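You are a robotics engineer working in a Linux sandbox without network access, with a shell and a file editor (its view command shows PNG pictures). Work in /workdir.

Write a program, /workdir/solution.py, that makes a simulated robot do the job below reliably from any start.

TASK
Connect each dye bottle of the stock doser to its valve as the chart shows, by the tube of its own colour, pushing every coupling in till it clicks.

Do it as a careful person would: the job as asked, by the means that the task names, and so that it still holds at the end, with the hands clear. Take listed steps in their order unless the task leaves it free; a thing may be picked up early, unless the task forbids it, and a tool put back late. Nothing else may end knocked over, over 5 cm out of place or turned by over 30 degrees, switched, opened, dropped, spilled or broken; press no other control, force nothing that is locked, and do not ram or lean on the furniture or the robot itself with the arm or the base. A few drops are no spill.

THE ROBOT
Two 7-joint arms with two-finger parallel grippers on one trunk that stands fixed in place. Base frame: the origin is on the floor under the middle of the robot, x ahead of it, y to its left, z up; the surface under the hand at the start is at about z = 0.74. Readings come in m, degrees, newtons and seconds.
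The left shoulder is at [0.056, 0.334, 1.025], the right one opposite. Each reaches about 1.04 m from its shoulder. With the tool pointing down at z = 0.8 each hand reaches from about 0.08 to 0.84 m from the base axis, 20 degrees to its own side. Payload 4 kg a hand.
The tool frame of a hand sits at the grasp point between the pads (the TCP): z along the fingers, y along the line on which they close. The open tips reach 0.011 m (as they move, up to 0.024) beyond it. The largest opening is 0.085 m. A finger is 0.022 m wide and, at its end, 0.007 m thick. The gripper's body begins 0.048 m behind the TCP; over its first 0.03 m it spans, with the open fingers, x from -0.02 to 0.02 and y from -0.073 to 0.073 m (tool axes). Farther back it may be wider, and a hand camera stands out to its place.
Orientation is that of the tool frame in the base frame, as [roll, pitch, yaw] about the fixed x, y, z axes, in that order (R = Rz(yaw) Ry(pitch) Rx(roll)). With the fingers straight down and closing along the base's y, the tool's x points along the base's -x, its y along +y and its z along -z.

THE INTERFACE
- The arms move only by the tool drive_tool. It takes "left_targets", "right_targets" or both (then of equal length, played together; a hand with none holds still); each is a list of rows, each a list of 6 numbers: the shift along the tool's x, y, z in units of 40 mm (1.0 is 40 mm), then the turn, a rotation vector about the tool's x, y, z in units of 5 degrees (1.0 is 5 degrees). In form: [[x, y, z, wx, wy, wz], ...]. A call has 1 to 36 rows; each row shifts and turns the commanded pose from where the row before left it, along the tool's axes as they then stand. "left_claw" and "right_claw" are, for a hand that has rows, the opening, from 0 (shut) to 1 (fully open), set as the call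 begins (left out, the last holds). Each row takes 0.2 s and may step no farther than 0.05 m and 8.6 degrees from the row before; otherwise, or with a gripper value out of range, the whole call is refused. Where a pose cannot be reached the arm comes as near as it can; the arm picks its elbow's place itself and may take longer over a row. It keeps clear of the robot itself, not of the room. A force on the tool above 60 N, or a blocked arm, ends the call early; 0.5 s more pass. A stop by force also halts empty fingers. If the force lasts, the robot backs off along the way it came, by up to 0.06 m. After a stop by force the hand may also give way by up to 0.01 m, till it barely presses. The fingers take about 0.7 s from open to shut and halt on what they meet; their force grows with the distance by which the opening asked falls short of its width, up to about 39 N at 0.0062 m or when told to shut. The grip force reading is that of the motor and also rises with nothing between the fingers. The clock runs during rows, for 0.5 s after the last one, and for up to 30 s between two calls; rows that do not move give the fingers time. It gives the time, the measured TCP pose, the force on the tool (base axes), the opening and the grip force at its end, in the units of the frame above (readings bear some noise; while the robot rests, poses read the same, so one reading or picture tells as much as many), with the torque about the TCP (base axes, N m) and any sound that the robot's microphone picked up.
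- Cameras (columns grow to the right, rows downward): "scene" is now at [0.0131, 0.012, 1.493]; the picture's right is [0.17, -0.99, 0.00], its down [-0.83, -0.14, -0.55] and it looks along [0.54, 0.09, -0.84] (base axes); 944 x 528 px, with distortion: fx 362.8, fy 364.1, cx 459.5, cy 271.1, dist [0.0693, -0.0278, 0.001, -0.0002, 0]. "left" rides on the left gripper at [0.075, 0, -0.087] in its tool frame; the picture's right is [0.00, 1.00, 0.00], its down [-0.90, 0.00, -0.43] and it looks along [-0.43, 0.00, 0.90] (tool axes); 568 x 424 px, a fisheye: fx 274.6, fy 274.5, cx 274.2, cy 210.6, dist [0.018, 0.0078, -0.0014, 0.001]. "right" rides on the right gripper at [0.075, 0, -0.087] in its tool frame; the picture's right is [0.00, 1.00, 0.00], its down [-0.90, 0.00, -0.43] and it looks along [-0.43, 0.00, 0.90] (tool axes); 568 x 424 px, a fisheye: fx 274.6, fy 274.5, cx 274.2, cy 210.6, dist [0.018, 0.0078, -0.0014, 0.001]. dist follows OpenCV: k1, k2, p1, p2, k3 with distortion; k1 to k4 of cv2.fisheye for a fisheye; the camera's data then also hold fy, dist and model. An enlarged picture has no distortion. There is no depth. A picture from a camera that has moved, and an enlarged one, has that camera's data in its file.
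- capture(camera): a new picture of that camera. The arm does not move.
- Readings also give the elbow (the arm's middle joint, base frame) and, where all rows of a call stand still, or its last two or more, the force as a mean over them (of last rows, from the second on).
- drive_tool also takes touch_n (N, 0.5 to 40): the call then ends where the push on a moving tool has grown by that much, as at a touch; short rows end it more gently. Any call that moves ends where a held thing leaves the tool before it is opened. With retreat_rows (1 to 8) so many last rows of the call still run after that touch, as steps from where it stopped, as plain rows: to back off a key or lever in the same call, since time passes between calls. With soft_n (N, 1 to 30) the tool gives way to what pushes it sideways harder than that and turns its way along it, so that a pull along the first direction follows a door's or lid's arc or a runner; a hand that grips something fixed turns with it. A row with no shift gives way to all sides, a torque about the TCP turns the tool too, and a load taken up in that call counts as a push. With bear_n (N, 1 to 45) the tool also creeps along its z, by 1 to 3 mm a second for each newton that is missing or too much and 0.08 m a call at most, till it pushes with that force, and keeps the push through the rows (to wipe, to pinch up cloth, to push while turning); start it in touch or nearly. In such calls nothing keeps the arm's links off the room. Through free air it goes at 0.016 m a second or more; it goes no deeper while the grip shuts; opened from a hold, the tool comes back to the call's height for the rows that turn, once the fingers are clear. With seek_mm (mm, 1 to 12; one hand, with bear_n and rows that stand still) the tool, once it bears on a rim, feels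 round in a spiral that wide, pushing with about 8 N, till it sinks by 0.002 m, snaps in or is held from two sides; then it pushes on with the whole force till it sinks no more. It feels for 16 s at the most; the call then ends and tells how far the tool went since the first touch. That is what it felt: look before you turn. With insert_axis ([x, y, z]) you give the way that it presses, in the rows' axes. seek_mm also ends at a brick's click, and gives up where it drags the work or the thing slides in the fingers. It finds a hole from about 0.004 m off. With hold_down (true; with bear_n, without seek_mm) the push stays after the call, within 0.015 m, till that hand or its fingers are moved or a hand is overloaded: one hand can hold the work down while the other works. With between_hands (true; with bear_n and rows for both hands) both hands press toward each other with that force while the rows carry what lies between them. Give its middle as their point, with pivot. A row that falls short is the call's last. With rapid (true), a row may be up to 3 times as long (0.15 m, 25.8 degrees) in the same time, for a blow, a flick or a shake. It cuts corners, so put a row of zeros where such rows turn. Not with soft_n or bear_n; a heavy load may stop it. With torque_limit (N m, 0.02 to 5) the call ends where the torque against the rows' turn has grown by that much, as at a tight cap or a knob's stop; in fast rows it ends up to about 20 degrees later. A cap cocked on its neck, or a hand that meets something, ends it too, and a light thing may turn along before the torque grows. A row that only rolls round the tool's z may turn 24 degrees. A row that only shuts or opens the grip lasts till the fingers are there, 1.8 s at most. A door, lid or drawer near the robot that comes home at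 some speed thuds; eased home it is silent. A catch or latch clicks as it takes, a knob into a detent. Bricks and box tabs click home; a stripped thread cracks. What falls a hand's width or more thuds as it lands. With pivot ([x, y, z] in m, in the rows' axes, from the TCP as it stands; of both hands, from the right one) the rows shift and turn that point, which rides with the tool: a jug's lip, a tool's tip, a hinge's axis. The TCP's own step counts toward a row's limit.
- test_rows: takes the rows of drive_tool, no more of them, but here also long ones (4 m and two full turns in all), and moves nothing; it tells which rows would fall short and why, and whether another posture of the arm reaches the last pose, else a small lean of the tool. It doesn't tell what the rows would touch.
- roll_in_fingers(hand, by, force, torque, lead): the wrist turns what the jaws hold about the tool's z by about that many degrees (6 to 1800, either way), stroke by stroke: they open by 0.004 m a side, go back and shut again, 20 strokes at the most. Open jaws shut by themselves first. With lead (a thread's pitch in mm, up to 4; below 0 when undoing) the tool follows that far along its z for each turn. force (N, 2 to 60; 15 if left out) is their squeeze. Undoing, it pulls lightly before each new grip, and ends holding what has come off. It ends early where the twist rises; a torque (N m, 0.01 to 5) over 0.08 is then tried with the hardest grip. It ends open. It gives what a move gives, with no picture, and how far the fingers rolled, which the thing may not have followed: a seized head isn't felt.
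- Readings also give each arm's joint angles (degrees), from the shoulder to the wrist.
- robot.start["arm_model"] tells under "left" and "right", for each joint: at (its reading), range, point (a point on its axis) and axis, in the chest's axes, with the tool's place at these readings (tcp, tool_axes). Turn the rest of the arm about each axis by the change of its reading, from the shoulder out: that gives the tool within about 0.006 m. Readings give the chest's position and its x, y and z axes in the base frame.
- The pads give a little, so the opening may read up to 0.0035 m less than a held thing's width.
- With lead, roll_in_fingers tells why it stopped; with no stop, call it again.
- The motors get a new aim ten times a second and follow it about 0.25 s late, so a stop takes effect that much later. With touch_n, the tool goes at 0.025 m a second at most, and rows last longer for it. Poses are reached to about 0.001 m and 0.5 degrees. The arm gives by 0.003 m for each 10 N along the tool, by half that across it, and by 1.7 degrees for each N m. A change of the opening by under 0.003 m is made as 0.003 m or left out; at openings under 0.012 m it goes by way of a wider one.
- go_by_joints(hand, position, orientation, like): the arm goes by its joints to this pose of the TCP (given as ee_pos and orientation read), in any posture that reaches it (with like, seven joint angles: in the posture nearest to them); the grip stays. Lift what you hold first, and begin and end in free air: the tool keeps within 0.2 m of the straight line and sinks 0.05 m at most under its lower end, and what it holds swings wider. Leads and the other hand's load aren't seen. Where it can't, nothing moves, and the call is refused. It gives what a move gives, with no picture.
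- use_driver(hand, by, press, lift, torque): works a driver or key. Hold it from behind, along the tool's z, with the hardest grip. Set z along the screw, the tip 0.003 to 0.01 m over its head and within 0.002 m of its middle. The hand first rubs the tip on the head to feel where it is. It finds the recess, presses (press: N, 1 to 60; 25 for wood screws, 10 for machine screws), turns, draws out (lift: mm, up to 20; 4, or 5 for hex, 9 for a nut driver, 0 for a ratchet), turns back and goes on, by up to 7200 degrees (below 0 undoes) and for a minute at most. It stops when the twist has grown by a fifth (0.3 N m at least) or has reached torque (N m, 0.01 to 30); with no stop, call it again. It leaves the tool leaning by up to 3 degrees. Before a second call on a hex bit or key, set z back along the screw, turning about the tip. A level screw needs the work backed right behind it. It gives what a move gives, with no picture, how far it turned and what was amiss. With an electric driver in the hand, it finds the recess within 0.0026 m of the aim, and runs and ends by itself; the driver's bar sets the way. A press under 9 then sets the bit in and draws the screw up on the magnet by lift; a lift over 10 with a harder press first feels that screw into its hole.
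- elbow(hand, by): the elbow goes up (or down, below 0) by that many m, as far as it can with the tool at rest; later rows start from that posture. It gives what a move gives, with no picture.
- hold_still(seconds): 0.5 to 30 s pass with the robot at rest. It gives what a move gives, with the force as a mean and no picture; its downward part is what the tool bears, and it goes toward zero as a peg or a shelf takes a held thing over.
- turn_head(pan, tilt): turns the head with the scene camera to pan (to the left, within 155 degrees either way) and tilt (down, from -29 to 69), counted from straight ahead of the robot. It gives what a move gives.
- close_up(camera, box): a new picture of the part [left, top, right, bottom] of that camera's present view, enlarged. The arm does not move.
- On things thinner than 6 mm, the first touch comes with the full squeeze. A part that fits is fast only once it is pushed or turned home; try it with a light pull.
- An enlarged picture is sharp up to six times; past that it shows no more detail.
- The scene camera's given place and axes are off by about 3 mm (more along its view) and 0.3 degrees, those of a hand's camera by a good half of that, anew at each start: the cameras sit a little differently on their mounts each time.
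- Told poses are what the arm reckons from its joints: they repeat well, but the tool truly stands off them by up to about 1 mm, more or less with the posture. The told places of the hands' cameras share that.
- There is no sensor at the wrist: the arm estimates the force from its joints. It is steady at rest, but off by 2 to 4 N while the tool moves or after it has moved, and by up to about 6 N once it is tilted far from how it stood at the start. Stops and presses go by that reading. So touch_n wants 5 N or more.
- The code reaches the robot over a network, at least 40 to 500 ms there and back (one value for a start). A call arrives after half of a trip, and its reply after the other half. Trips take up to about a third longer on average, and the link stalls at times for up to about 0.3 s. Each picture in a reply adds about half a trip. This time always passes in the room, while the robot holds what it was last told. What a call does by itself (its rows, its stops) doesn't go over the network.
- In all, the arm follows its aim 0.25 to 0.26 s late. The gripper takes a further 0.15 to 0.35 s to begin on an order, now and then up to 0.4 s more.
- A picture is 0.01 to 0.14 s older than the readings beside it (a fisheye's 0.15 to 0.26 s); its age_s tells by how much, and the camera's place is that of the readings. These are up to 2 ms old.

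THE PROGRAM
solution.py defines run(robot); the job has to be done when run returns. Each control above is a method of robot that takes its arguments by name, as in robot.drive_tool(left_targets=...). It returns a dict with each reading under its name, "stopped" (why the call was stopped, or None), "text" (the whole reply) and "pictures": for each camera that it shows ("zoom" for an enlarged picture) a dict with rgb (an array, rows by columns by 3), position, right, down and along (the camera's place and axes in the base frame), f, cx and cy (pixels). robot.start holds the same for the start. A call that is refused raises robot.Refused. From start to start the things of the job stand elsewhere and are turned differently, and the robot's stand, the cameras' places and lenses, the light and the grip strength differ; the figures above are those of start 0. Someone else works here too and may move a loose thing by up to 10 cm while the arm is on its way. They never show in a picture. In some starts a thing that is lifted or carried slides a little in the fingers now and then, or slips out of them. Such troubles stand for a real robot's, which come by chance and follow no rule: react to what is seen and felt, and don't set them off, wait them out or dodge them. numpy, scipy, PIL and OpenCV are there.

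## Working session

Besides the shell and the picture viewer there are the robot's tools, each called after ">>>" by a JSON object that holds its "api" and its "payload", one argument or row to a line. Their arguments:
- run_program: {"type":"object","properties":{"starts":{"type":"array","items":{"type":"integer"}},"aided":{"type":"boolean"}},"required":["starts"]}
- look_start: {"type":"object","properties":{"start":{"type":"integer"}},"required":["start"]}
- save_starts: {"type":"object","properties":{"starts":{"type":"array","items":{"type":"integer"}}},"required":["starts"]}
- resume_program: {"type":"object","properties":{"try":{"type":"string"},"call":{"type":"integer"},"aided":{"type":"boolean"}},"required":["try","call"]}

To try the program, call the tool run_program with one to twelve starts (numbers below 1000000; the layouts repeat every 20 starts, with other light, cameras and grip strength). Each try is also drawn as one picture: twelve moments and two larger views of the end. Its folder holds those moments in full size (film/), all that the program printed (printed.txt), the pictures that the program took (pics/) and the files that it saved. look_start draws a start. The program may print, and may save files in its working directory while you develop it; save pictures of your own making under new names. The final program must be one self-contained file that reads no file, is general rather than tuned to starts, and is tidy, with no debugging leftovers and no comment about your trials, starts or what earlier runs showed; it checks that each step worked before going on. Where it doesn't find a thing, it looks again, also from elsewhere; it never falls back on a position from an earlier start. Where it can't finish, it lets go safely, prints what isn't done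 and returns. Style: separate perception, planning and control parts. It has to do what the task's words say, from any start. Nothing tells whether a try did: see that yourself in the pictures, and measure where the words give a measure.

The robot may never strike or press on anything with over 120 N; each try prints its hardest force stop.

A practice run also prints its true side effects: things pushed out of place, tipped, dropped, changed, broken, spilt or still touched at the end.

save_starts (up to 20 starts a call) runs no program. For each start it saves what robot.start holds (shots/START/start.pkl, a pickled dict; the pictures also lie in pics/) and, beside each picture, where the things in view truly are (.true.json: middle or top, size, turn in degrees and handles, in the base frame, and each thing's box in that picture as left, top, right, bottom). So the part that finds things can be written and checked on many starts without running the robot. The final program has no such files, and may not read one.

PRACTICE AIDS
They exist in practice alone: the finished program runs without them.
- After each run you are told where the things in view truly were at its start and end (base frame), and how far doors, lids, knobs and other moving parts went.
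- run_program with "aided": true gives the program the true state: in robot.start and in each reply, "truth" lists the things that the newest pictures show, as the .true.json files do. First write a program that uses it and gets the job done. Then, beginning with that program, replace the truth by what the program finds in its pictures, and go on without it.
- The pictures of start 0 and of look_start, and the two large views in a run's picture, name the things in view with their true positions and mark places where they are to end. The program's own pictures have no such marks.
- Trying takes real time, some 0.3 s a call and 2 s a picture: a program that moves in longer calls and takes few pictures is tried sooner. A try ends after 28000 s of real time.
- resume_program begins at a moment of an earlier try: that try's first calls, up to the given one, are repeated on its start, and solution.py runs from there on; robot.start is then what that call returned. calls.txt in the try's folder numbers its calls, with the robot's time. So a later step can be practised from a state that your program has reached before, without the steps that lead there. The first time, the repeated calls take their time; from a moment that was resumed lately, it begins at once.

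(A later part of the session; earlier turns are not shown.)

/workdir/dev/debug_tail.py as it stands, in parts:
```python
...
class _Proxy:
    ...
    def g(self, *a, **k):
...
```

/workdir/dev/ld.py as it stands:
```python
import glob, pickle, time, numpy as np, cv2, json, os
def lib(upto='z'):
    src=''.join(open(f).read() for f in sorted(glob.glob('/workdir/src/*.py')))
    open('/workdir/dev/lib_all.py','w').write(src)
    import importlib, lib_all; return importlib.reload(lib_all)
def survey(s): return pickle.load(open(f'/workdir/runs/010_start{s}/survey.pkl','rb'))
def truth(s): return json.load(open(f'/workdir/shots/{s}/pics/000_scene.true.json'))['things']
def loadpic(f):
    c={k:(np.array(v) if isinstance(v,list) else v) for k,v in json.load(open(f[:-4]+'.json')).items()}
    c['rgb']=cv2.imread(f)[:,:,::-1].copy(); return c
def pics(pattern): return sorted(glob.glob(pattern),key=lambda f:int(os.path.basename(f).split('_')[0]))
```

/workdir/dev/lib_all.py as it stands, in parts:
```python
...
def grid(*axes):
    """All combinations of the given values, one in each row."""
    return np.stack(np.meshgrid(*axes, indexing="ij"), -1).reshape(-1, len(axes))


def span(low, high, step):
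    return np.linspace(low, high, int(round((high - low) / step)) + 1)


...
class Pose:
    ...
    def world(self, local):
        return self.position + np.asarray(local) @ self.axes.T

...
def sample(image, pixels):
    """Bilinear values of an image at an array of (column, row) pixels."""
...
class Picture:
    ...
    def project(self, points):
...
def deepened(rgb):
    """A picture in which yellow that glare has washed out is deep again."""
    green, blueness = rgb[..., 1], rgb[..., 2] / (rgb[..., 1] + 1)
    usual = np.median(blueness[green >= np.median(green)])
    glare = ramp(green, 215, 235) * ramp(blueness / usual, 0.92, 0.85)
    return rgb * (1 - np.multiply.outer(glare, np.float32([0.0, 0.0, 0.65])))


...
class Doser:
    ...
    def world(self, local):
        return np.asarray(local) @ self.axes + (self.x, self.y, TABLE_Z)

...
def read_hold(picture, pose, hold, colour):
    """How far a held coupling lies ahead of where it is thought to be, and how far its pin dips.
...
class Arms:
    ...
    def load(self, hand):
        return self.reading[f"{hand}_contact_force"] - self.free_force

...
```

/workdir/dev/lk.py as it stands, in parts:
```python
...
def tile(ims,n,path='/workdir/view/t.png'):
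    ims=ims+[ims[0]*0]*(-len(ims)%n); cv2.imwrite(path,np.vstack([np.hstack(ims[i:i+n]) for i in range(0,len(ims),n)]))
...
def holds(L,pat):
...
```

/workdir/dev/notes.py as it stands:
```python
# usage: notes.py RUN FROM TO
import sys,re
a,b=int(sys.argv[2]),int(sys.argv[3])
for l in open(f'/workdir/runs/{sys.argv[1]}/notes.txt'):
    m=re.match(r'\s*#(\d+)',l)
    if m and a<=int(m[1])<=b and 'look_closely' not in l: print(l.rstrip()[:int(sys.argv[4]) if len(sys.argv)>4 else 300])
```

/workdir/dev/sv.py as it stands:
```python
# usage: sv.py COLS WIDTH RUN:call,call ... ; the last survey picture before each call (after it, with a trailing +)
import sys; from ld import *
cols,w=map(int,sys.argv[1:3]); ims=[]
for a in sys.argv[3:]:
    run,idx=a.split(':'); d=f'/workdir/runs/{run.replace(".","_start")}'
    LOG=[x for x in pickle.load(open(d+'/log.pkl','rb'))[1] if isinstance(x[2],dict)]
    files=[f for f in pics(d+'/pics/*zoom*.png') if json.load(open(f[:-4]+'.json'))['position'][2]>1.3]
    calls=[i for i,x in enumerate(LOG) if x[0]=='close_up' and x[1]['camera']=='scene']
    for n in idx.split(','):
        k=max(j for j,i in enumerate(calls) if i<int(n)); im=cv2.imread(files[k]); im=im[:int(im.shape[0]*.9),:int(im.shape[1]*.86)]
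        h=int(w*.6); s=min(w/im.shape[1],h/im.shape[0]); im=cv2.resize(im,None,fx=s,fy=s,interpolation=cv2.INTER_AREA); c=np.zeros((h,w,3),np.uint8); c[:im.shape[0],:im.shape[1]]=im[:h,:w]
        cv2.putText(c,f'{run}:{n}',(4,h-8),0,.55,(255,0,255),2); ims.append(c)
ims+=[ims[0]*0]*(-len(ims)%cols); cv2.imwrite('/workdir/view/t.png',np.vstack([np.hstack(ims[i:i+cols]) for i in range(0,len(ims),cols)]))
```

```bash
cd /workdir/dev; cat t_hold4.py; cat > t_h6.py <<'E'
from lk import *; L=lib(); import pickle
H=[]
for pat in ('018_*','020_*','021_*','025_*','026_*','027_*'):
    for k in holds(L,pat):
        k['pic'].rgb=np.uint8(k['pic'].rgb); H.append(k)
pickle.dump(H,open('/tmp/holds2.pkl','wb')); print(len(H))
E
python t_h6.py; cat > t_h7.py <<'E'
from lk import *; L=lib(); import pickle
H=pickle.load(open('/tmp/holds2.pkl','rb')); E=[]; ims=[]
for k in H:
    k['pic'].rgb=np.float32(k['pic'].rgb)
    a,d=L.read_hold(k['pic'],k['pose'],k['hold'],k['colour']); E.append((a*1e3-k['ahead'],d-k['dip'],k['ahead'],k['dip']))
    if abs(d-k['dip'])>5.5 or abs(k['dip'])>7:
        print(k['tag'],k['colour'],f"true ahead {k['ahead']:.1f} dip {k['dip']:.0f} gz {k['gz']} read {a*1e3:.1f} {d:.1f}")
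        if abs(d-k['dip'])>5.5:
            im=cv2.resize(np.uint8(k['pic'].rgb[:,:,::-1]),(380,380)); cv2.putText(im,k['tag'],(4,16),0,.55,(255,0,255),2); ims.append(im)
    k['pic'].rgb=None
E=np.array(E); print(E.mean(0),E.std(0)); tile(ims[:15],5)
E
python t_h7.py
```

```text
from lk import *; L=lib(); E=[]
for pat in sys.argv[1:]:
  for k in holds(L,pat):
    a,d=L.read_hold(k['pic'],k['pose'],k['hold'],k['colour']); e=d-k['dip']; tip=k['gz']-33*np.sin(np.radians(e)); E.append((e,tip,a*1e3-k['ahead']))
    if abs(e-.7)>2.2: print(k['tag'],k['colour'],'true',k['ahead'],k['dip'],'read %.1f %.1f'%(a*1e3,d))
E=np.array(E); print(len(E),E.mean(0).round(2),E.std(0).round(2))
585
018.1#482 red true ahead 11.4 dip 0 gz 4.5 read 0.7 5.7
018.10#105 black true ahead -9.1 dip 0 gz 4.7 read -9.0 -9.8
018.4#362 blue true ahead -11.4 dip 1 gz 5.0 read -8.6 -6.4
018.7#198 yellow true ahead -1.7 dip 8 gz -0.1 read 0.1 7.4
020.21#431 red true ahead 0.7 dip -8 gz 0.3 read 0.0 -4.8
020.29#398 red true ahead 0.9 dip -2 gz 0.5 read 0.8 -7.7
021.54#155 yellow true ahead 1.9 dip -8 gz -2.0 read 0.4 -4.9
027.201#183 yellow true ahead 2.8 dip 3 gz 0.5 read 1.4 16.5
027.204#436 red true ahead 2.4 dip -11 gz -2.9 read 0.5 -7.3
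027.214#376 red true ahead 4.2 dip -14 gz -2.2 read 0.8 -8.6
[-0.73179487  0.77495726  0.73777778 -0.08205128] [1.87014493 1.36939145 2.03625898 2.00088081]
```

View /workdir/view/t.png

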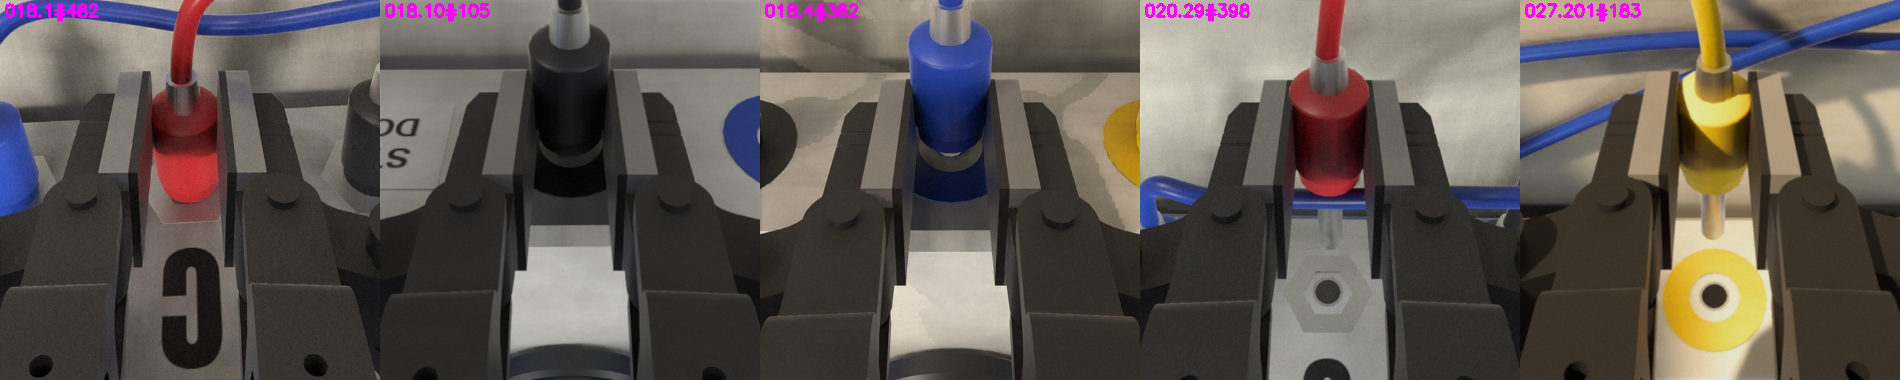

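```bash
cd /workdir/dev; cat > t_h8.py <<'E'
from lk import *; L=lib(); import pickle, inspect
from scipy import ndimage
from scipy.spatial.transform import Rotation
H=pickle.load(open('/tmp/holds2.pkl','rb'))
out=[]
for k in H:
    picture,pose,hold,colour=k['pic'],k['pose'],k['hold'],k['colour']
    edges = np.array([(-0.022, L.TUBE_RADIUS), (-0.014, L.FERRULE_RADIUS), (0.0132, 0.0075)])
    level = Rotation.from_euler("y", -hold.lean, degrees=True).as_matrix() * (-1, 1, -1)
    def points(along, aside, up): return pose.world(hold.offset + np.stack([along, aside, up], -1) @ level)
    line = picture.project(points(*L.grid(L.span(-0.045, 0.045, 0.0001), L.span(-0.0012, 0.0012, 0.0004),[0.005]).T)).reshape(-1, 7, 2)
    raw=L.sample(L.deepened(np.float32(picture.rgb)), line).mean(1)
    ahead, dip = L.grid(L.span(-0.012, 0.012, 0.0002), np.radians(L.span(-24, 24, 1))).T[..., None]
    along = ahead + edges[:, 0] * np.cos(dip) + edges[:, 1] * np.sin(dip)
    up = edges[:, 1] * np.cos(dip) - edges[:, 0] * np.sin(dip)
    rows=picture.project(points(along, 0 * up, up))[..., 1]
    out.append(dict(tag=k['tag'],colour=colour,raw=raw,line=line[:,3,1],rows=np.float32(rows),ahead=k['ahead'],dip=k['dip'],gz=k['gz']))
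pickle.dump((out,ahead[:,0],np.degrees(dip[:,0])),open('/tmp/prof.pkl','wb'))
E
python t_h8.py; cat > t_h9.py <<'E'
import pickle,numpy as np
from scipy import ndimage
O,A,D=pickle.load(open('/tmp/prof.pkl','rb'))
play=np.clip(A,-.004,.004); AA=A-.75*play; DD=.85*(D+500*play)+1.2
def score(o):
    rgb=np.log(o['raw']+12); grey=rgb.min(-1)-(o['colour']!='black')*rgb.max(-1)
    slope=ndimage.gaussian_filter1d(grey,4,order=1)*10
    return np.tanh(np.interp(o['rows'],o['line'],slope)*(1,-1,1)/.6),grey,slope
o=[o for o in O if o['tag']=='027.201#183'][0]; s,g,sl=score(o)
print(np.round(g[150:650:10],2)); print(np.int32(o['raw'][200:640:20]).tolist())
b=np.argmax(s.sum(1)); print(s[b],A[b],D[b]); near=np.abs(DD-3)<4; b=np.argmax(s.sum(1)*near); print(s[b],A[b],D[b],DD[b])
S=[score(o)[0].sum(1) for o in O]
for w in (0,.005,.01,.02,.03,.04):
    E=np.array([DD[np.argmax(s-w*np.abs(DD-1))]-o['dip'] for o,s in zip(O,S) if abs(o['ahead'])<8]); T=[o['tag'] for o in O if abs(o['ahead'])<8]
    print(w,E.mean().round(2),E.std().round(2),[(t,round(e,1)) for t,e in zip(T,E) if abs(e-.7)>3.6])
E
python t_h9.py
```

```text
[-1.83 -1.9  -1.95 -2.01 -2.02 -2.03 -1.98 -1.95 -1.46 -0.82 -0.44 -0.45
 -0.51 -0.63 -0.77 -0.9  -1.02 -1.11 -0.83 -0.89 -0.85 -0.87 -0.85 -0.87
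 -0.83 -1.78 -1.98 -1.99 -1.92 -1.74 -1.46 -1.19 -1.01 -0.98 -0.94 -0.92
 -0.93 -1.   -1.12 -1.27 -1.34 -1.38 -1.37 -1.38 -1.39 -1.39 -1.38 -1.29
 -0.59 -0.52]
[[162, 123, 11], [161, 122, 12], [175, 141, 70], [99, 82, 59], [115, 91, 56], [151, 116, 54], [181, 138, 51], [228, 224, 86], [228, 224, 88], [228, 224, 88], [210, 162, 25], [205, 154, 17], [156, 115, 17], [88, 65, 18], [76, 57, 21], [76, 58, 23], [87, 67, 24], [127, 103, 27], [149, 124, 28], [153, 127, 29], [159, 132, 30], [158, 132, 34]]
[0.45308971 0.83580454 0.72936792] 0.004400000000000001 16.0
[0.72353434 0.00857556 0.73937974] 0.0010000000000000009 2.0 3.325
0 0.79 1.23 [('020.29#398', np.float64(-5.7)), ('020.29#424', np.float64(-5.3)), ('027.201#183', np.float64(13.5)), ('027.214#376', np.float64(5.4))]
0.005 0.79 1.21 [('020.29#398', np.float64(-5.7)), ('020.29#424', np.float64(-5.3)), ('027.201#183', np.float64(12.6)), ('027.214#376', np.float64(5.4))]
0.01 0.8 1.21 [('020.29#398', np.float64(-5.7)), ('020.29#424', np.float64(-5.3)), ('027.201#183', np.float64(12.6)), ('027.214#376', np.float64(5.4))]
0.02 0.81 1.2 [('020.29#398', np.float64(-5.7)), ('020.29#424', np.float64(-5.3)), ('027.201#183', np.float64(12.6)), ('027.214#376', np.float64(5.4))]
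0.03 0.82 1.19 [('020.29#398', np.float64(-5.0)), ('020.29#424', np.float64(-5.3)), ('027.201#183', np.float64(12.6)), ('027.214#376', np.float64(5.4))]
0.04 0.82 1.2 [('020.29#398', np.float64(-5.0)), ('020.29#424', np.float64(-5.3)), ('027.201#183', np.float64(12.6)), ('027.214#376', np.float64(5.4))]
```

```bash
cd /workdir; python dev/sv.py 4 470 027.210:98,183,228,311 027.214:221,264,289,344 027.219:273,341,357,399 027.215:359,442,485,518 027.201:101,127,217,275; python dev/notes.py 027_start219 341 357 200;  python dev/notes.py 027_start214 264 360 200 | grep -v "withdraw\|let_go"
```

```text
#351-351 choose_grasp[right <plug red(0.621,-0.093,0.7485,5,0,s0.94) -0.1615> 652xG(r8.5,d5.5,l-6,r0,o27,c4.52)] TROUBLE there is no room for the fingers at the red tube's end
#341-351 do[<plug red(0.621,-0.093,0.7485,5,0,s0.94) -0.1615> right [P(0.6161,-0.0331,0.8650,4.8,0.0) P(0.6908,-0.0871,0.8650,4.8,0.0) P(0.6260,-0.1526,0.8650,4.8,0.0)] True] TROUBLE there is no room 
#351-352 let_go[right] -> None P(0.6167,-0.0318,0.8638,4.6,-0.0) w0.0405 g0.0 F[1.9, 0.0, 0.0] t721.9
#352-354 withdraw[right] -> None P(0.3998,-0.4799,1.0198,-45.0,0.1) w0.0853 g0.2 F[1.6, 1.6, -1.5] t746.3
#354-355 survey[] -> None plugged [-0.2095, -0.1135, -0.0655, 0.054, 0.106, 0.158] red(0.426,0.133,0.7485,82,0,s1.47)L104 red(0.622,-0.093,0.7485,6,0,s0.96)L103
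#355-357 choose_hand[<plug red(0.426,0.133,0.7485,82,0,s1.47) -0.1615>] -> [right [P(0.3632,0.1167,0.8650,82.2,8.0) P(0.4321,0.1780,0.8650,82.2,8.0) P(0.4821,0.1005,0.8650,82.2,8.0)] True]
#357-394 do[<plug red(0.426,0.133,0.7485,82,0,s1.47) -0.1615> right [P(0.3632,0.1167,0.8650,82.2,8.0) P(0.4321,0.1780,0.8650,82.2,8.0) P(0.4821,0.1005,0.8650,82.2,8.0)] True] -> None
#274-275 choose_grasp[left <plug red(0.316,-0.055,0.7485,137,0,s1.48) -0.1615> 487xG(r8.5,d6.8,l3,r0,o26,c0.38)] -> G(r8.5,d6.8,l3,r0,o26,c0.38)
#275-279 pick[left G(r8.5,d6.8,l3,r0,o26,c0.38)] -> None P(0.3150,-0.0548,0.7679,135.4,2.9) w0.0167 g39.2 F[-0.3, 0.9, 3.2] t522.4 err(1.7,0.3,0.5,tilt80,dip9)
#280-282 carry[left P(0.3462,-0.1786,0.7777,25.4,11.9)] -> None P(0.3463,-0.1783,0.7779,25.3,11.9) w0.0167 g38.3 F[0.4, 0.8, 2.5] t534.2
  #283 t=536.1 stopped in row 5 (left hand): the force on the tool changed by as much as was asked; the commanded pose now lies on the row's line, as far along as the tool got ["stopped in row 5 (left
#279-284 lay_down[left [ 0.359  -0.1574  0.7618] [25.42 50.42]] -> None P(0.3465,-0.1791,0.7711,25.3,11.9) w0.0264 g0.0 F[0.9, 0.1, 3.5] t537.3
#264-284 do[<plug red(0.316,-0.055,0.7485,137,0,s1.48) -0.1615> left [P(0.2752,-0.0989,0.8650,137.0,0.0) P(0.2649,-0.0073,0.8650,137.0,0.0) P(0.3570,-0.0112,0.8650,137.0,0.0)] False] -> None
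#287-288 survey[] -> None plugged [-0.2095, -0.1135, -0.0655, 0.054, 0.106, 0.158] red(0.325,-0.112,0.7485,20,0,s1.47)L4 red(0.283,-0.174,0.7485,-160,0,s1.51)L83
#288-289 choose_hand[<plug red(0.325,-0.112,0.7485,20,0,s1.47) -0.1615>] -> [right [P(0.3048,-0.0552,0.8650,20.0,0.0) P(0.3911,-0.0876,0.8650,20.0,0.0) P(0.3458,-0.1679,0.8650,20.0,0.0)] True]
#299-299 choose_grasp[right <plug red(0.325,-0.112,0.7485,20,0,s1.47) -0.1615> 409xG(r8.5,d4.0,l4,r-12,o26,c5.27)] TROUBLE there is no room for the fingers at the red tube's end
#289-299 do[<plug red(0.325,-0.112,0.7485,20,0,s1.47) -0.1615> right [P(0.3048,-0.0552,0.8650,20.0,0.0) P(0.3911,-0.0876,0.8650,20.0,0.0) P(0.3458,-0.1679,0.8650,20.0,0.0)] True] TROUBLE there is no r
#302-303 survey[] -> None plugged [-0.2095, -0.1135, -0.0655, 0.054, 0.106, 0.158] red(0.325,-0.111,0.7485,20,0,s1.48)L4 red(0.283,-0.174,0.7485,-160,0,s1.50)L83
#303-304 choose_hand[<plug red(0.283,-0.174,0.7485,-160,0,s1.50) -0.1615>] -> [right [P(0.3038,-0.2307,0.8650,-160.0,0.0) P(0.2175,-0.1982,0.8650,-160.0,0.0) P(0.2628,-0.1179,0.8650,-160.0,0.0)] True]
#314-315 choose_grasp[right <plug red(0.283,-0.174,0.7485,-160,0,s1.50) -0.1615> 344xG(r8.5,d5.5,l12,r0,o27,c0.00)] -> G(r8.5,d5.5,l12,r0,o27,c0.00)
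#315-319 pick[right G(r8.5,d5.5,l12,r0,o27,c0.00)] -> None P(0.2879,-0.1704,0.7668,-160.3,12.0) w0.0167 g39.2 F[-0.6, -1.1, 0.8] t631.6 err(-0.6,-0.1,0.5,tilt89,dip0)
#319-321 carry[right P(0.4762,-0.2523,0.7913,5.4,12.0)] -> None P(0.4762,-0.2521,0.7914,5.2,11.7) w0.0167 g38.9 F[-0.8, -0.8, 1.0] t645.5
#321-323 check_hold[right H(0.1,18.7,12.0) red] -> [pic H(-0.0,18.7,13.5)] geo err(-0.4,0.1,0.3,tilt88,dip0) new err(-0.3,0.1,0.1,tilt88,dip2) read [0.00015 1.455]
#324-325 enter[right D(0.5384,-0.0838,5.42) -0.1615 H(-0.0,18.7,13.5)] -> True P(0.5158,-0.2478,0.7911,5.4,13.4) w0.0167 g38.8 F[-3.7, 0.2, 0.8] t652.7
  #338 t=663.0 None ['heard: snap']
#325-339 push_home[right H(-0.0,18.7,13.5) 28] -> None n14 peak19 gap-32.9 click
#339-339 leave_in[right -0.1615] -> None P(0.5362,-0.2457,0.7914,5.4,13.3) w0.0167 g39.0 F[-4.2, -1.1, -3.7] t663.8
#319-340 plug_in[right <plug red(0.283,-0.174,0.7485,-160,0,s1.50) -0.1615> H(0.1,18.7,12.0)] -> None P(0.5363,-0.2457,0.7915,5.4,13.3) w0.0264 g0.1 F[-2.1, -0.4, -0.1] t665.8
#304-340 do[<plug red(0.283,-0.174,0.7485,-160,0,s1.50) -0.1615> right [P(0.3038,-0.2307,0.8650,-160.0,0.0) P(0.2175,-0.1982,0.8650,-160.0,0.0) P(0.2628,-0.1179,0.8650,-160.0,0.0)] True] -> None
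#342-343 survey[] -> None plugged [-0.2095, -0.1615, -0.1135, -0.0655, 0.054, 0.106, 0.158] red(0.372,-0.099,0.7485,-20,0,s1.29)L3
#343-344 choose_hand[<plug red(0.372,-0.099,0.7485,-20,0,s1.29) 0.21>] -> [left [P(0.3921,-0.0424,0.8650,-20.0,0.0) P(0.4374,-0.1227,0.8650,-20.0,0.0) P(0.3511,-0.1552,0.8650,-20.0,0.0)] True]
#354-354 choose_grasp[left <plug red(0.372,-0.099,0.7485,-20,0,s1.29) 0.21> 374xG(r8.5,d6.8,l5,r0,o27,c4.40)] TROUBLE there is no room for the fingers at the red tube's end
#344-354 do[<plug red(0.372,-0.099,0.7485,-20,0,s1.29) 0.21> left [P(0.3921,-0.0424,0.8650,-20.0,0.0) P(0.4374,-0.1227,0.8650,-20.0,0.0) P(0.3511,-0.1552,0.8650,-20.0,0.0)] True] TROUBLE there is no r
#357-358 survey[] -> None plugged [-0.2095, -0.1615, -0.1135, -0.0655, 0.054, 0.106, 0.158] red(0.371,-0.099,0.7485,-20,0,s1.28)L3
#358-359 choose_hand[<plug red(0.371,-0.099,0.7485,-20,0,s1.28) 0.21>] -> [left [P(0.3916,-0.0424,0.8650,-20.0,0.0) P(0.4369,-0.1227,0.8650,-20.0,0.0) P(0.3506,-0.1552,0.8650,-20.0,0.0)] True]
#359-392 do[<plug red(0.371,-0.099,0.7485,-20,0,s1.28) 0.21> left [P(0.3916,-0.0424,0.8650,-20.0,0.0) P(0.4369,-0.1227,0.8650,-20.0,0.0) P(0.3506,-0.1552,0.8650,-20.0,0.0)] True] -> None
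```

View /workdir/view/t.png

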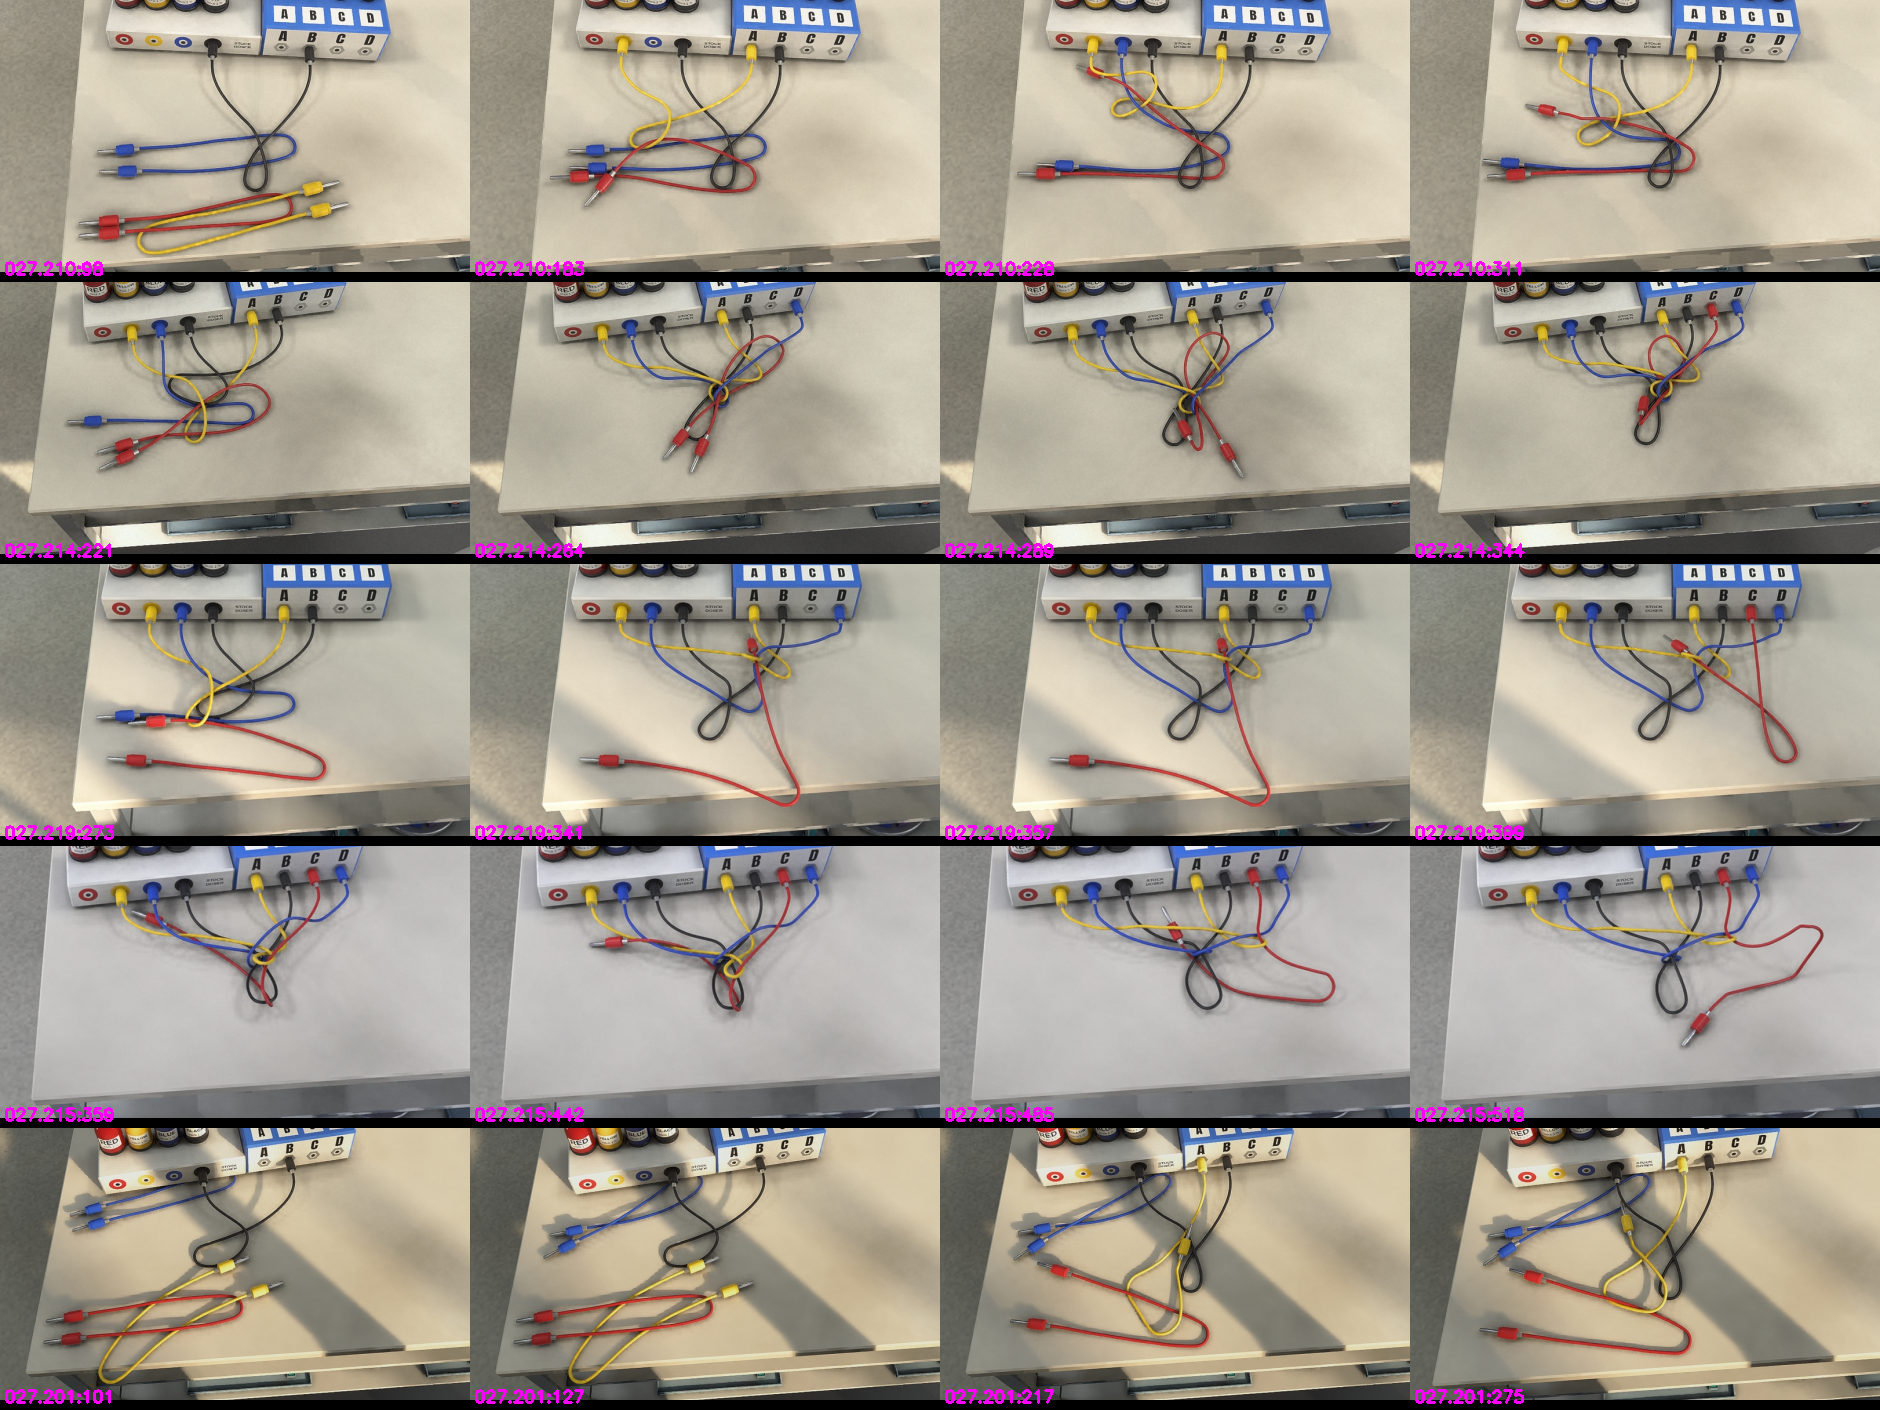

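```bash
cd /workdir; wc -l src/*.py; cat dev/build.sh; pgrep -f strat2 | wc -l; nproc
```

```text
  157 src/a_head.py
  307 src/b_see.py
  385 src/c_see.py
   41 src/d_see.py
  384 src/e_plan.py
  169 src/f_ctl.py
  400 src/g_job.py
 1843 total
#!/bin/bash
cd /workdir
if [ "$1" = final ]; then cat src/*.py > solution.py; else cat src/*.py dev/debug_tail.py > solution.py; fi
python -m py_compile solution.py && (python -m pyflakes solution.py 2>/dev/null | grep -v '_P' ); wc -l solution.py
3
2
```

```bash
cd /workdir; cat src/g_job.py
```

```text
class Job:
    """Plugs in one coupling after another, and looks the table over before each."""
    ROUNDS = 30
    SNAG_FORCE = 14
    PUSH_FORCE = 28
    HARD_PUSH_FORCE = 35
    HOLDING_FORCE = 25
    ROCKS = ((1.5, 0), (1.5, 1.2), (1.5, -1.2), (3, 0), (0, 1.5), (0, -1.5),
             (-1.5, 0), (3, 1.5), (3, -1.5), (4.5, 0), (-3, 0), (0, 0))

    def __init__(self, robot):
        self.arms = Arms(robot)
        self.eyes = Eyes(robot, self.arms)
        self.troubles = Trouble, robot.Refused
        self.doser = self.table = self.scene = self.held = None
        self.links, self.plugged, self.unseated = {}, {}, {}
        self.setbacks, self.misses, self.failed_grasps = Counter(), Counter(), []

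    def run(self):
        for hand in SIDES:
            self.arms.settle(hand)
        self.find_doser()
        self.measure_doser()
        self.survey()
        for _ in range(self.ROUNDS):
            if not self.missing() or not self.work():
                return
            self.survey()

    def missing(self):
        """What is still to be plugged in."""
        if not self.links:
            return ["all tubes"]
        return [f"the {colour} tube at its {end}" for colour, slots in self.links.items()
                for end, slot in zip(("bottle", "valve"), slots)
                if slot not in self.plugged or slot in self.unseated]

    # Looking

    def find_doser(self):
        """Find the doser with the head camera, and read which sockets belong together."""
        for pan, tilt in ((-4, 54), (-25, 48), (20, 48), (0, 38), (-50, 50), (45, 50)):
            self.eyes.turn_head(pan, tilt)
            for guess in guess_dosers(self.eyes.overview)[:3]:
                picture = self.eyes.zoom_scene(guess.world(
                    [(left, *rest) for left in (-0.27, 0.27) for rest in ((0, 0), (-0.26, 0.26))]))
                doser, count = fit_doser([picture], guess, SLOTS, 0.012)
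                if count < 4:
                    continue
                slots, chart = read_sockets(picture, doser), read_chart(picture, doser)
                links = {colour: (slots.get(colour), slots.get(chart.get(colour)))
                         for colour in COLOURS}
                if {slot for pair in links.values() for slot in pair} == set(SLOTS):
                    self.doser, self.links = doser, links
                    return
        raise Trouble("the doser and its chart were not found")

    def measure_doser(self):
        """Look at the sockets from close by, and line the head camera up with the hands."""
        pictures = []
        for hand, slots in (("left", BOTTLE_SLOTS), ("right", VALVE_SLOTS)):
            middle, heading = np.mean(slots), self.doser.heading
            self.arms.move(hand, Pose(self.doser.world((middle, 0.13, 0.16)), heading),
                           opening=USUAL_OPENING)
            pictures.append(self.eyes.zoom_fingers(hand, (164, 170, 384, 330)))
            self.arms.park(hand)
        doser, count = fit_doser(pictures, self.doser, SLOTS, 0.016)
        if count >= 2:
            self.eyes.offsets["scene"] += (doser.x - self.doser.x, doser.y - self.doser.y, 0)
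            self.doser = doser

    def table_picture(self, doser):
        return self.eyes.zoom_scene(doser.world(
            [(0.33, 0, 0.06), (-0.42, 0, 0.06), (0.33, 0.38, 0), (-0.42, 0.34, 0)]))

    def doser_guesses(self):
        yield self.doser
        yield from guess_dosers(self.eyes.look("scene"))[:2]

    def follow_doser(self):
        """A picture of the table, by whose open sockets a doser that has shifted is placed anew."""
        free = [slot for slot in SLOTS if slot not in self.plugged]
        for guess in self.doser_guesses():
            picture = self.table_picture(guess)
            doser, count = fit_doser([picture], guess, free, 0.018)
            if count >= min(len(free), 2):
                if any(level_distance(doser.socket(slot), self.doser.socket(slot)) > 0.004
                       for slot in free):
                    self.doser = doser
                return picture
        return self.table_picture(self.doser)

    def table_view(self, picture):
        hands = [self.arms.pose(hand).world(FINGERS) for hand in SIDES]
        return table_view(picture, self.doser, self.plugged, hands, self.table)

    def survey(self):
        """Look the table over with the head camera, and with the hands' where an end is missing."""
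        picture = self.follow_doser()
        for slot in list(self.plugged):
            if find_hole(picture, self.doser, slot, 0.003) is not None:
                del self.plugged[slot]
                self.unseated.pop(slot, None)
        views = [self.table_view(picture)]
        self.scene = read_scene(views, self.doser, self.plugged)
        for hand in SIDES:
            if len(self.scene.traces) == len(SLOTS):
                break
            self.arms.go(hand, lookout(hand, self.doser), opening=USUAL_OPENING)
            views.append(self.table_view(self.eyes.look(hand)))
            self.arms.park(hand)
            self.scene = read_scene(views, self.doser, self.plugged)
        if self.table is None:
            self.table = known_table(self.scene, self.doser)

    def look_closely(self, hand, piece, poses):
        """The surroundings of a piece, seen from three sides with a hand's camera."""
        views = []
        if poses[0].position[1] * SIDES[hand] < poses[-1].position[1] * SIDES[hand]:
            poses = poses[::-1]
        self.arms.go(hand, poses[0].moved(0.04 * UP), opening=USUAL_OPENING)
        for pose in poses:
            self.arms.move(hand, pose)
            picture = self.eyes.look(hand)
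            blockers = [self.arms.pose(hand).world(FINGERS), *doser_blockers(self.doser, ())]
            views.append(TableView(picture, piece.centre, 0.115, 0.0006, blockers))
        close = CloseView(views, piece.centre)
        self.eyes.standoffs[hand] += 0.6 * close.sink
        return close

    # Deciding

    def work(self):
        """Do the best step that a hand can get at; False if there is none."""
        for slot in self.unseated:
            if self.setbacks[slot] < 4:
                self.setbacks[slot] += 1
                self.press_home(slot)
                return True
        for step in next_steps(self.scene, self.doser, self.table, self.links, self.setbacks):
            choice = self.choose_hand(step)
            if choice is None:
                continue
            try:
                self.do(step, *choice)
            except self.troubles:
                self.setbacks[step.key] += 1.1
                self.let_go(choice[0])
            self.setbacks[step.key] += 0.4 if isinstance(step.piece, Coupling) else 2.0
            self.withdraw(choice[0])
            return True
        return False

    def choose_hand(self, step):
        """A hand and the poses to look at a piece from, and whether it gets to the slot too."""
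        doser, piece = self.doser, step.piece
        for hand, heading, direct in hand_choices(step, self.scene, self.misses):
            path = [USUAL_HOLD.pose_for(piece.centre, heading + 5 * np.sign(heading))]
            if step.haul is not None:
                path.append(Pose(step.haul, heading))
            if direct:
                path += [socket_pose(doser, step.slot, USUAL_HOLD, VIEW_GAP).raised_to(CARRY_Z),
                         socket_pose(doser, step.slot, USUAL_HOLD, SEATED_GAP - 0.02)]
            for poses in view_poses(doser, self.arms.reach[hand], piece, heading):
                if self.arms.reaches(hand, poses + path):
                    return hand, poses, direct
        return None

    def choose_grasp(self, hand, step, grasps):
        """The best grasp that keeps off the doser; a crowded one only after setbacks."""
        height, setbacks, refusals = self.arms.pose(hand).position[2], self.setbacks[step.key], 0
        for grasp in grasps:
            if refusals > 5 or grasp.cost > 3.3 + min(setbacks, 4):
                break
            path = grasp.path(height)
            if clear_of(self.doser, self.plugged, path) and self.arms.reach[hand].allows(path):
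                if self.arms.reaches(hand, path):
                    return grasp
                refusals += 1
        self.misses[step.key, hand] += refusals > 0
        raise Trouble(f"there is no room for the fingers at the {step.piece.colour} tube's end")

    def do(self, step, hand, poses, direct):
        """Pick a piece up, and plug it in or lay it where that will go better."""
        doser, seen, heading = self.doser, step.piece, poses[0].heading
        close, coupling = self.look_closely(hand, seen, poses), None
        if isinstance(seen, Coupling):
            coupling = close.coupling_like(seen)
            if coupling is None:
                raise Trouble(f"the {seen.colour} coupling is not where it was seen")
            handles = coupling_handles(coupling, close)
        else:
            handles = tube_handles(close.pieces_like(seen, 0.03))
        grasp = self.choose_grasp(
            hand, step, ranked_grasps(close, handles, heading, self.failed_grasps, coupling))
        self.pick(hand, grasp)
        hold = hold_at(self.arms.pose(hand), coupling or grasp.handle.piece)
        self.held = step, hold
        if step.haul is not None:
            self.arms.go(hand, grasp.pose.raised_to(CARRY_Z),
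                         replace(grasp.pose, position=step.haul), touch_n=self.SNAG_FORCE)
        if not step.slot:
            self.lay_down(hand, step.goal, [grasp.pose.heading])
        elif not direct:
            side = np.sign(heading - doser.heading)
            self.lay_down(hand, (coupling.centre + doser.socket(step.slot, 0.15)) / 2,
                          [doser.heading + side * turn for turn in (20, 45)])
        elif grasp.handle.radius == BODY_RADIUS and pluggable(hold, 0.001):
            self.plug_in(hand, step, hold)
        else:
            self.lay_down(hand, coupling.centre, [grasp.pose.heading])

    # Acting

    def pick(self, hand, grasp):
        """Shut the fingers on a grasp's handle."""
        arms, piece = self.arms, grasp.handle.piece
        above, ready, pose = grasp.path(arms.pose(hand).position[2])
        self.failed_grasps.append(piece.centre)
        arms.move(hand, above, ready, opening=grasp.opening)
        arms.move(hand, pose.backed_off(0.02))
        arms.go(hand, pose, step=0.003, touch_n=7)
        if arms.pose(hand).local(piece.centre)[2] > FINGER_TIP + 0.0005:
            raise Trouble(f"the fingers landed on something beside the {piece.colour} tube's end")
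        arms.grip(hand, 0.0)
        if not -0.0035 < arms.width(hand) - 2 * grasp.handle.radius < 0.0012:
            raise Trouble(f"the fingers did not shut cleanly on the {piece.colour} tube's end")
        self.failed_grasps.pop()

    def carry(self, hand, goal):
        path = carry_path(self.doser, self.plugged, self.arms.pose(hand), goal)
        if path is None:
            raise Trouble("there is no clear way past the doser")
        width = self.arms.width(hand)
        self.arms.move(hand, *path, step=0.03, turn=5.0, touch_n=self.SNAG_FORCE)
        if self.arms.width(hand) < width - 0.003:
            raise Trouble("the held end slipped out of the fingers")

    def lay_down(self, hand, near, headings):
        """Lay the held piece on a free part of the table near a point, and let go."""
        arms, refused = self.arms, []
        step, hold = self.held
        for place in resting_places(step, self.scene, self.doser, self.table, near, headings):
            if any(level_distance(place.centre, other) < 0.03 for other in refused):
                continue
            pose = hold.pose_for(place.centre, place.heading)
            path = carry_path(self.doser, self.plugged, arms.pose(hand), pose)
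            if path and arms.reaches(hand, path):
                self.carry(hand, pose.moved(0.012 * UP))
                arms.go(hand, pose, step=0.003, touch_n=7)
                self.release(hand)
                return
            refused.append(place.centre)
        raise Trouble(f"there is no place to lay the {step.piece.colour} tube's end")

    def release(self, hand):
        self.arms.grip(hand, self.arms.width(hand) + 0.01)
        self.held = None

    def let_go(self, hand):
        """After a mishap, put down what the hand holds: on a free place, or else right below."""
        arms = self.arms
        if self.held and arms.holds(hand):
            piece, pose = self.held[0].piece, arms.pose(hand)
            try:
                self.lay_down(hand, (piece.centre + pose.position) / 2, [pose.heading])
                return
            except self.troubles:
                arms.go(hand, arms.pose(hand).raised_to(TABLE_Z + FINGER_TIP + 0.003),
                        step=0.003, touch_n=7)
        self.release(hand)

    def withdraw(self, hand):
        """Take the empty hand away, opening it wide; if a tube hangs on it, go back and turn."""
        arms = self.arms
        low = opening_pose(self.doser, arms.pose(hand))
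        high = low.raised_to(max(low.position[2], HOVER_Z))
        arms.go(hand, low, touch_n=self.SNAG_FORCE)
        for turn in (-50, 50, -100, 0):
            if arms.park(hand, opening=FULL_OPENING, touch_n=self.SNAG_FORCE):
                return
            arms.go(hand, high, low, touch_n=2 * self.SNAG_FORCE)
            arms.go(hand, replace(high, heading=high.heading + turn), touch_n=self.SNAG_FORCE)
        raise Trouble(f"a tube hangs on the {hand} hand")

    def check_hold(self, hand, hold, colour):
        """A picture along the fingers, and the hold as it shows it."""
        picture = self.eyes.zoom_fingers(hand)
        return picture, hold.corrected(*read_hold(picture, self.arms.pose(hand), hold, colour))

    def plug_in(self, hand, step, hold):
        """Carry the held coupling to its socket, push it home and let go."""
        arms, colour, slot = self.arms, step.piece.colour, step.slot
        self.carry(hand, socket_pose(self.doser, slot, hold, VIEW_GAP))
        picture, hold = self.check_hold(hand, hold, colour)
        self.held = step, hold
        if not pluggable(hold, 0.003):
            raise Trouble(f"the {colour} coupling slid in the fingers")
        doser, _ = fit_doser([picture], self.doser, [slot], 0.008)
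        arms.move(hand, *hop(arms.pose(hand), socket_pose(doser, slot, hold, AIM_GAP)), step=0.009)
        arms.tare(hand)
        if self.enter(hand, doser, slot, hold):
            self.push_home(hand, hold, self.PUSH_FORCE)
        self.leave_in(hand, slot)
        self.release(hand)

    def enter(self, hand, doser, slot, hold):
        """Put the pin into its socket, feeling for the hole if it meets the rim."""
        arms = self.arms
        arms.go(hand, socket_pose(doser, slot, hold, ENTERED_GAP), step=0.002, touch_n=10)
        if gap_at(doser, arms.pose(hand), hold) > ENTERED_GAP + 0.003:
            arms.feel_for_hole(hand, unit(doser.heading))
        return gap_at(doser, arms.pose(hand), hold) < ENTERED_GAP + 0.007

    def push_home(self, hand, hold, most_force):
        """Push along the pin till it clicks, or will go no farther.

        So that the pin doesn't jam, the hand gives way to sideways forces and leans against the
        wrist's give.  Where the pin sticks, the hand rocks it about its tip as the push grows.
        """
        arms, (left, out, _) = self.arms, self.doser.axes
        rocks, rock = [yaw * UP - lean * left for lean, yaw in self.ROCKS], np.zeros(3)
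        force, push, tilt = np.zeros(3), 0.0, np.zeros(3)
        for _ in range(45):
            limit, before = most_force - len(rocks), rock
            if push > limit:
                rock = rocks.pop(0)
            shift = (0.0002 * (force - (force @ out) * out) - 0.002 * (push < limit + 4) * out
                     + np.cross(np.radians(rock - before), 0.035 * out))
            turn = rock - 0.05 * push * left - tilt
            reply = arms.nudge(hand, shift, turn, hold.offset)
            force, tilt = arms.load(hand), tilt + turn
            push = max(force @ out, 0.0)
            if (arms.clicked or reply["stopped"] or (push > most_force and not rocks)
                    or gap_at(self.doser, arms.pose(hand), hold) < SEATED_GAP - 0.01):
                break
        arms.nudge(hand, 0.0004 * push * out - np.cross(np.radians(rock), 0.035 * out), -tilt,
                   hold.offset)

    def comes_out(self, hand, hold):
        """Draw an unclicked coupling back with a light pull; False if it sticks in its socket."""
        pose = self.arms.pose(hand)
        back = (VIEW_GAP - gap_at(self.doser, pose, hold)) * self.doser.axes[1]
        return not self.arms.go(hand, pose.moved(back), step=0.001, touch_n=10)["stopped"]

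    def leave_in(self, hand, slot):
        """Note that the held coupling is in its socket, or else draw it back for a new try."""
        arms, (step, hold) = self.arms, self.held
        self.unseated.pop(slot, None)
        self.plugged.pop(slot, None)
        clicked = arms.clicked
        if not clicked and self.comes_out(hand, hold):
            raise Trouble(f"the {step.piece.colour} coupling did not go home")
        self.plugged[slot], self.held = step.piece.colour, None
        if not clicked:
            self.unseated[slot] = arms.pose(hand).world(hold.offset)

    def hold_doser(self, hand, slot):
        """Keep the doser from sliding, if the hand gets to a place for that."""
        arms = self.arms
        for pose in holding_poses(self.doser, self.plugged, slot):
            if arms.reaches(hand, [pose.backed_off(0.12), pose]):
                arms.move(hand, pose.backed_off(0.12), opening=0.0)
                arms.move(hand, pose.backed_off(0.02), touch_n=self.SNAG_FORCE)
                arms.go(hand, pose, step=0.003, touch_n=7)
                arms.bear_down(hand, self.HOLDING_FORCE)
                return

    def press_home(self, slot):
        """Take an unseated coupling anew, and push while the other hand holds the doser."""
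        arms, pose = self.arms, REAR_HOLD.pose_for(self.unseated[slot], self.doser.heading)
        hand, helper = ("left", "right") if slot > 0 else ("right", "left")
        end = self.scene.plugged[slot]
        try:
            arms.move(hand, pose.backed_off(0.12), opening=2 * BODY_RADIUS + 0.012)
            arms.move(hand, pose.backed_off(0.025), touch_n=self.SNAG_FORCE)
            arms.tare(hand)
            arms.move(hand, pose, step=0.003, touch_n=10)
            self.hold_doser(helper, slot)
            arms.grip(hand, 0.0)
            if abs(arms.width(hand) - 2 * BODY_RADIUS) < 0.003:
                self.held = Step(end, end.centre, (), self.scene.partner(end)), REAR_HOLD
                self.push_home(hand, REAR_HOLD, self.HARD_PUSH_FORCE)
                self.leave_in(hand, slot)
        except self.troubles:
            self.setbacks[slot] += 0.5
        arms.go(helper, arms.pose(helper).backed_off(0.1))
        arms.park(helper)
        self.let_go(hand)
        self.withdraw(hand)


def run(robot):
    job = Job(robot)
    try:
        job.run()
    except job.troubles as trouble:
        print(f"Stopped: {trouble}.")
    missing = job.missing()
    print(f"Not done: {', '.join(missing)}." if missing else "All four tubes are connected.")
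```

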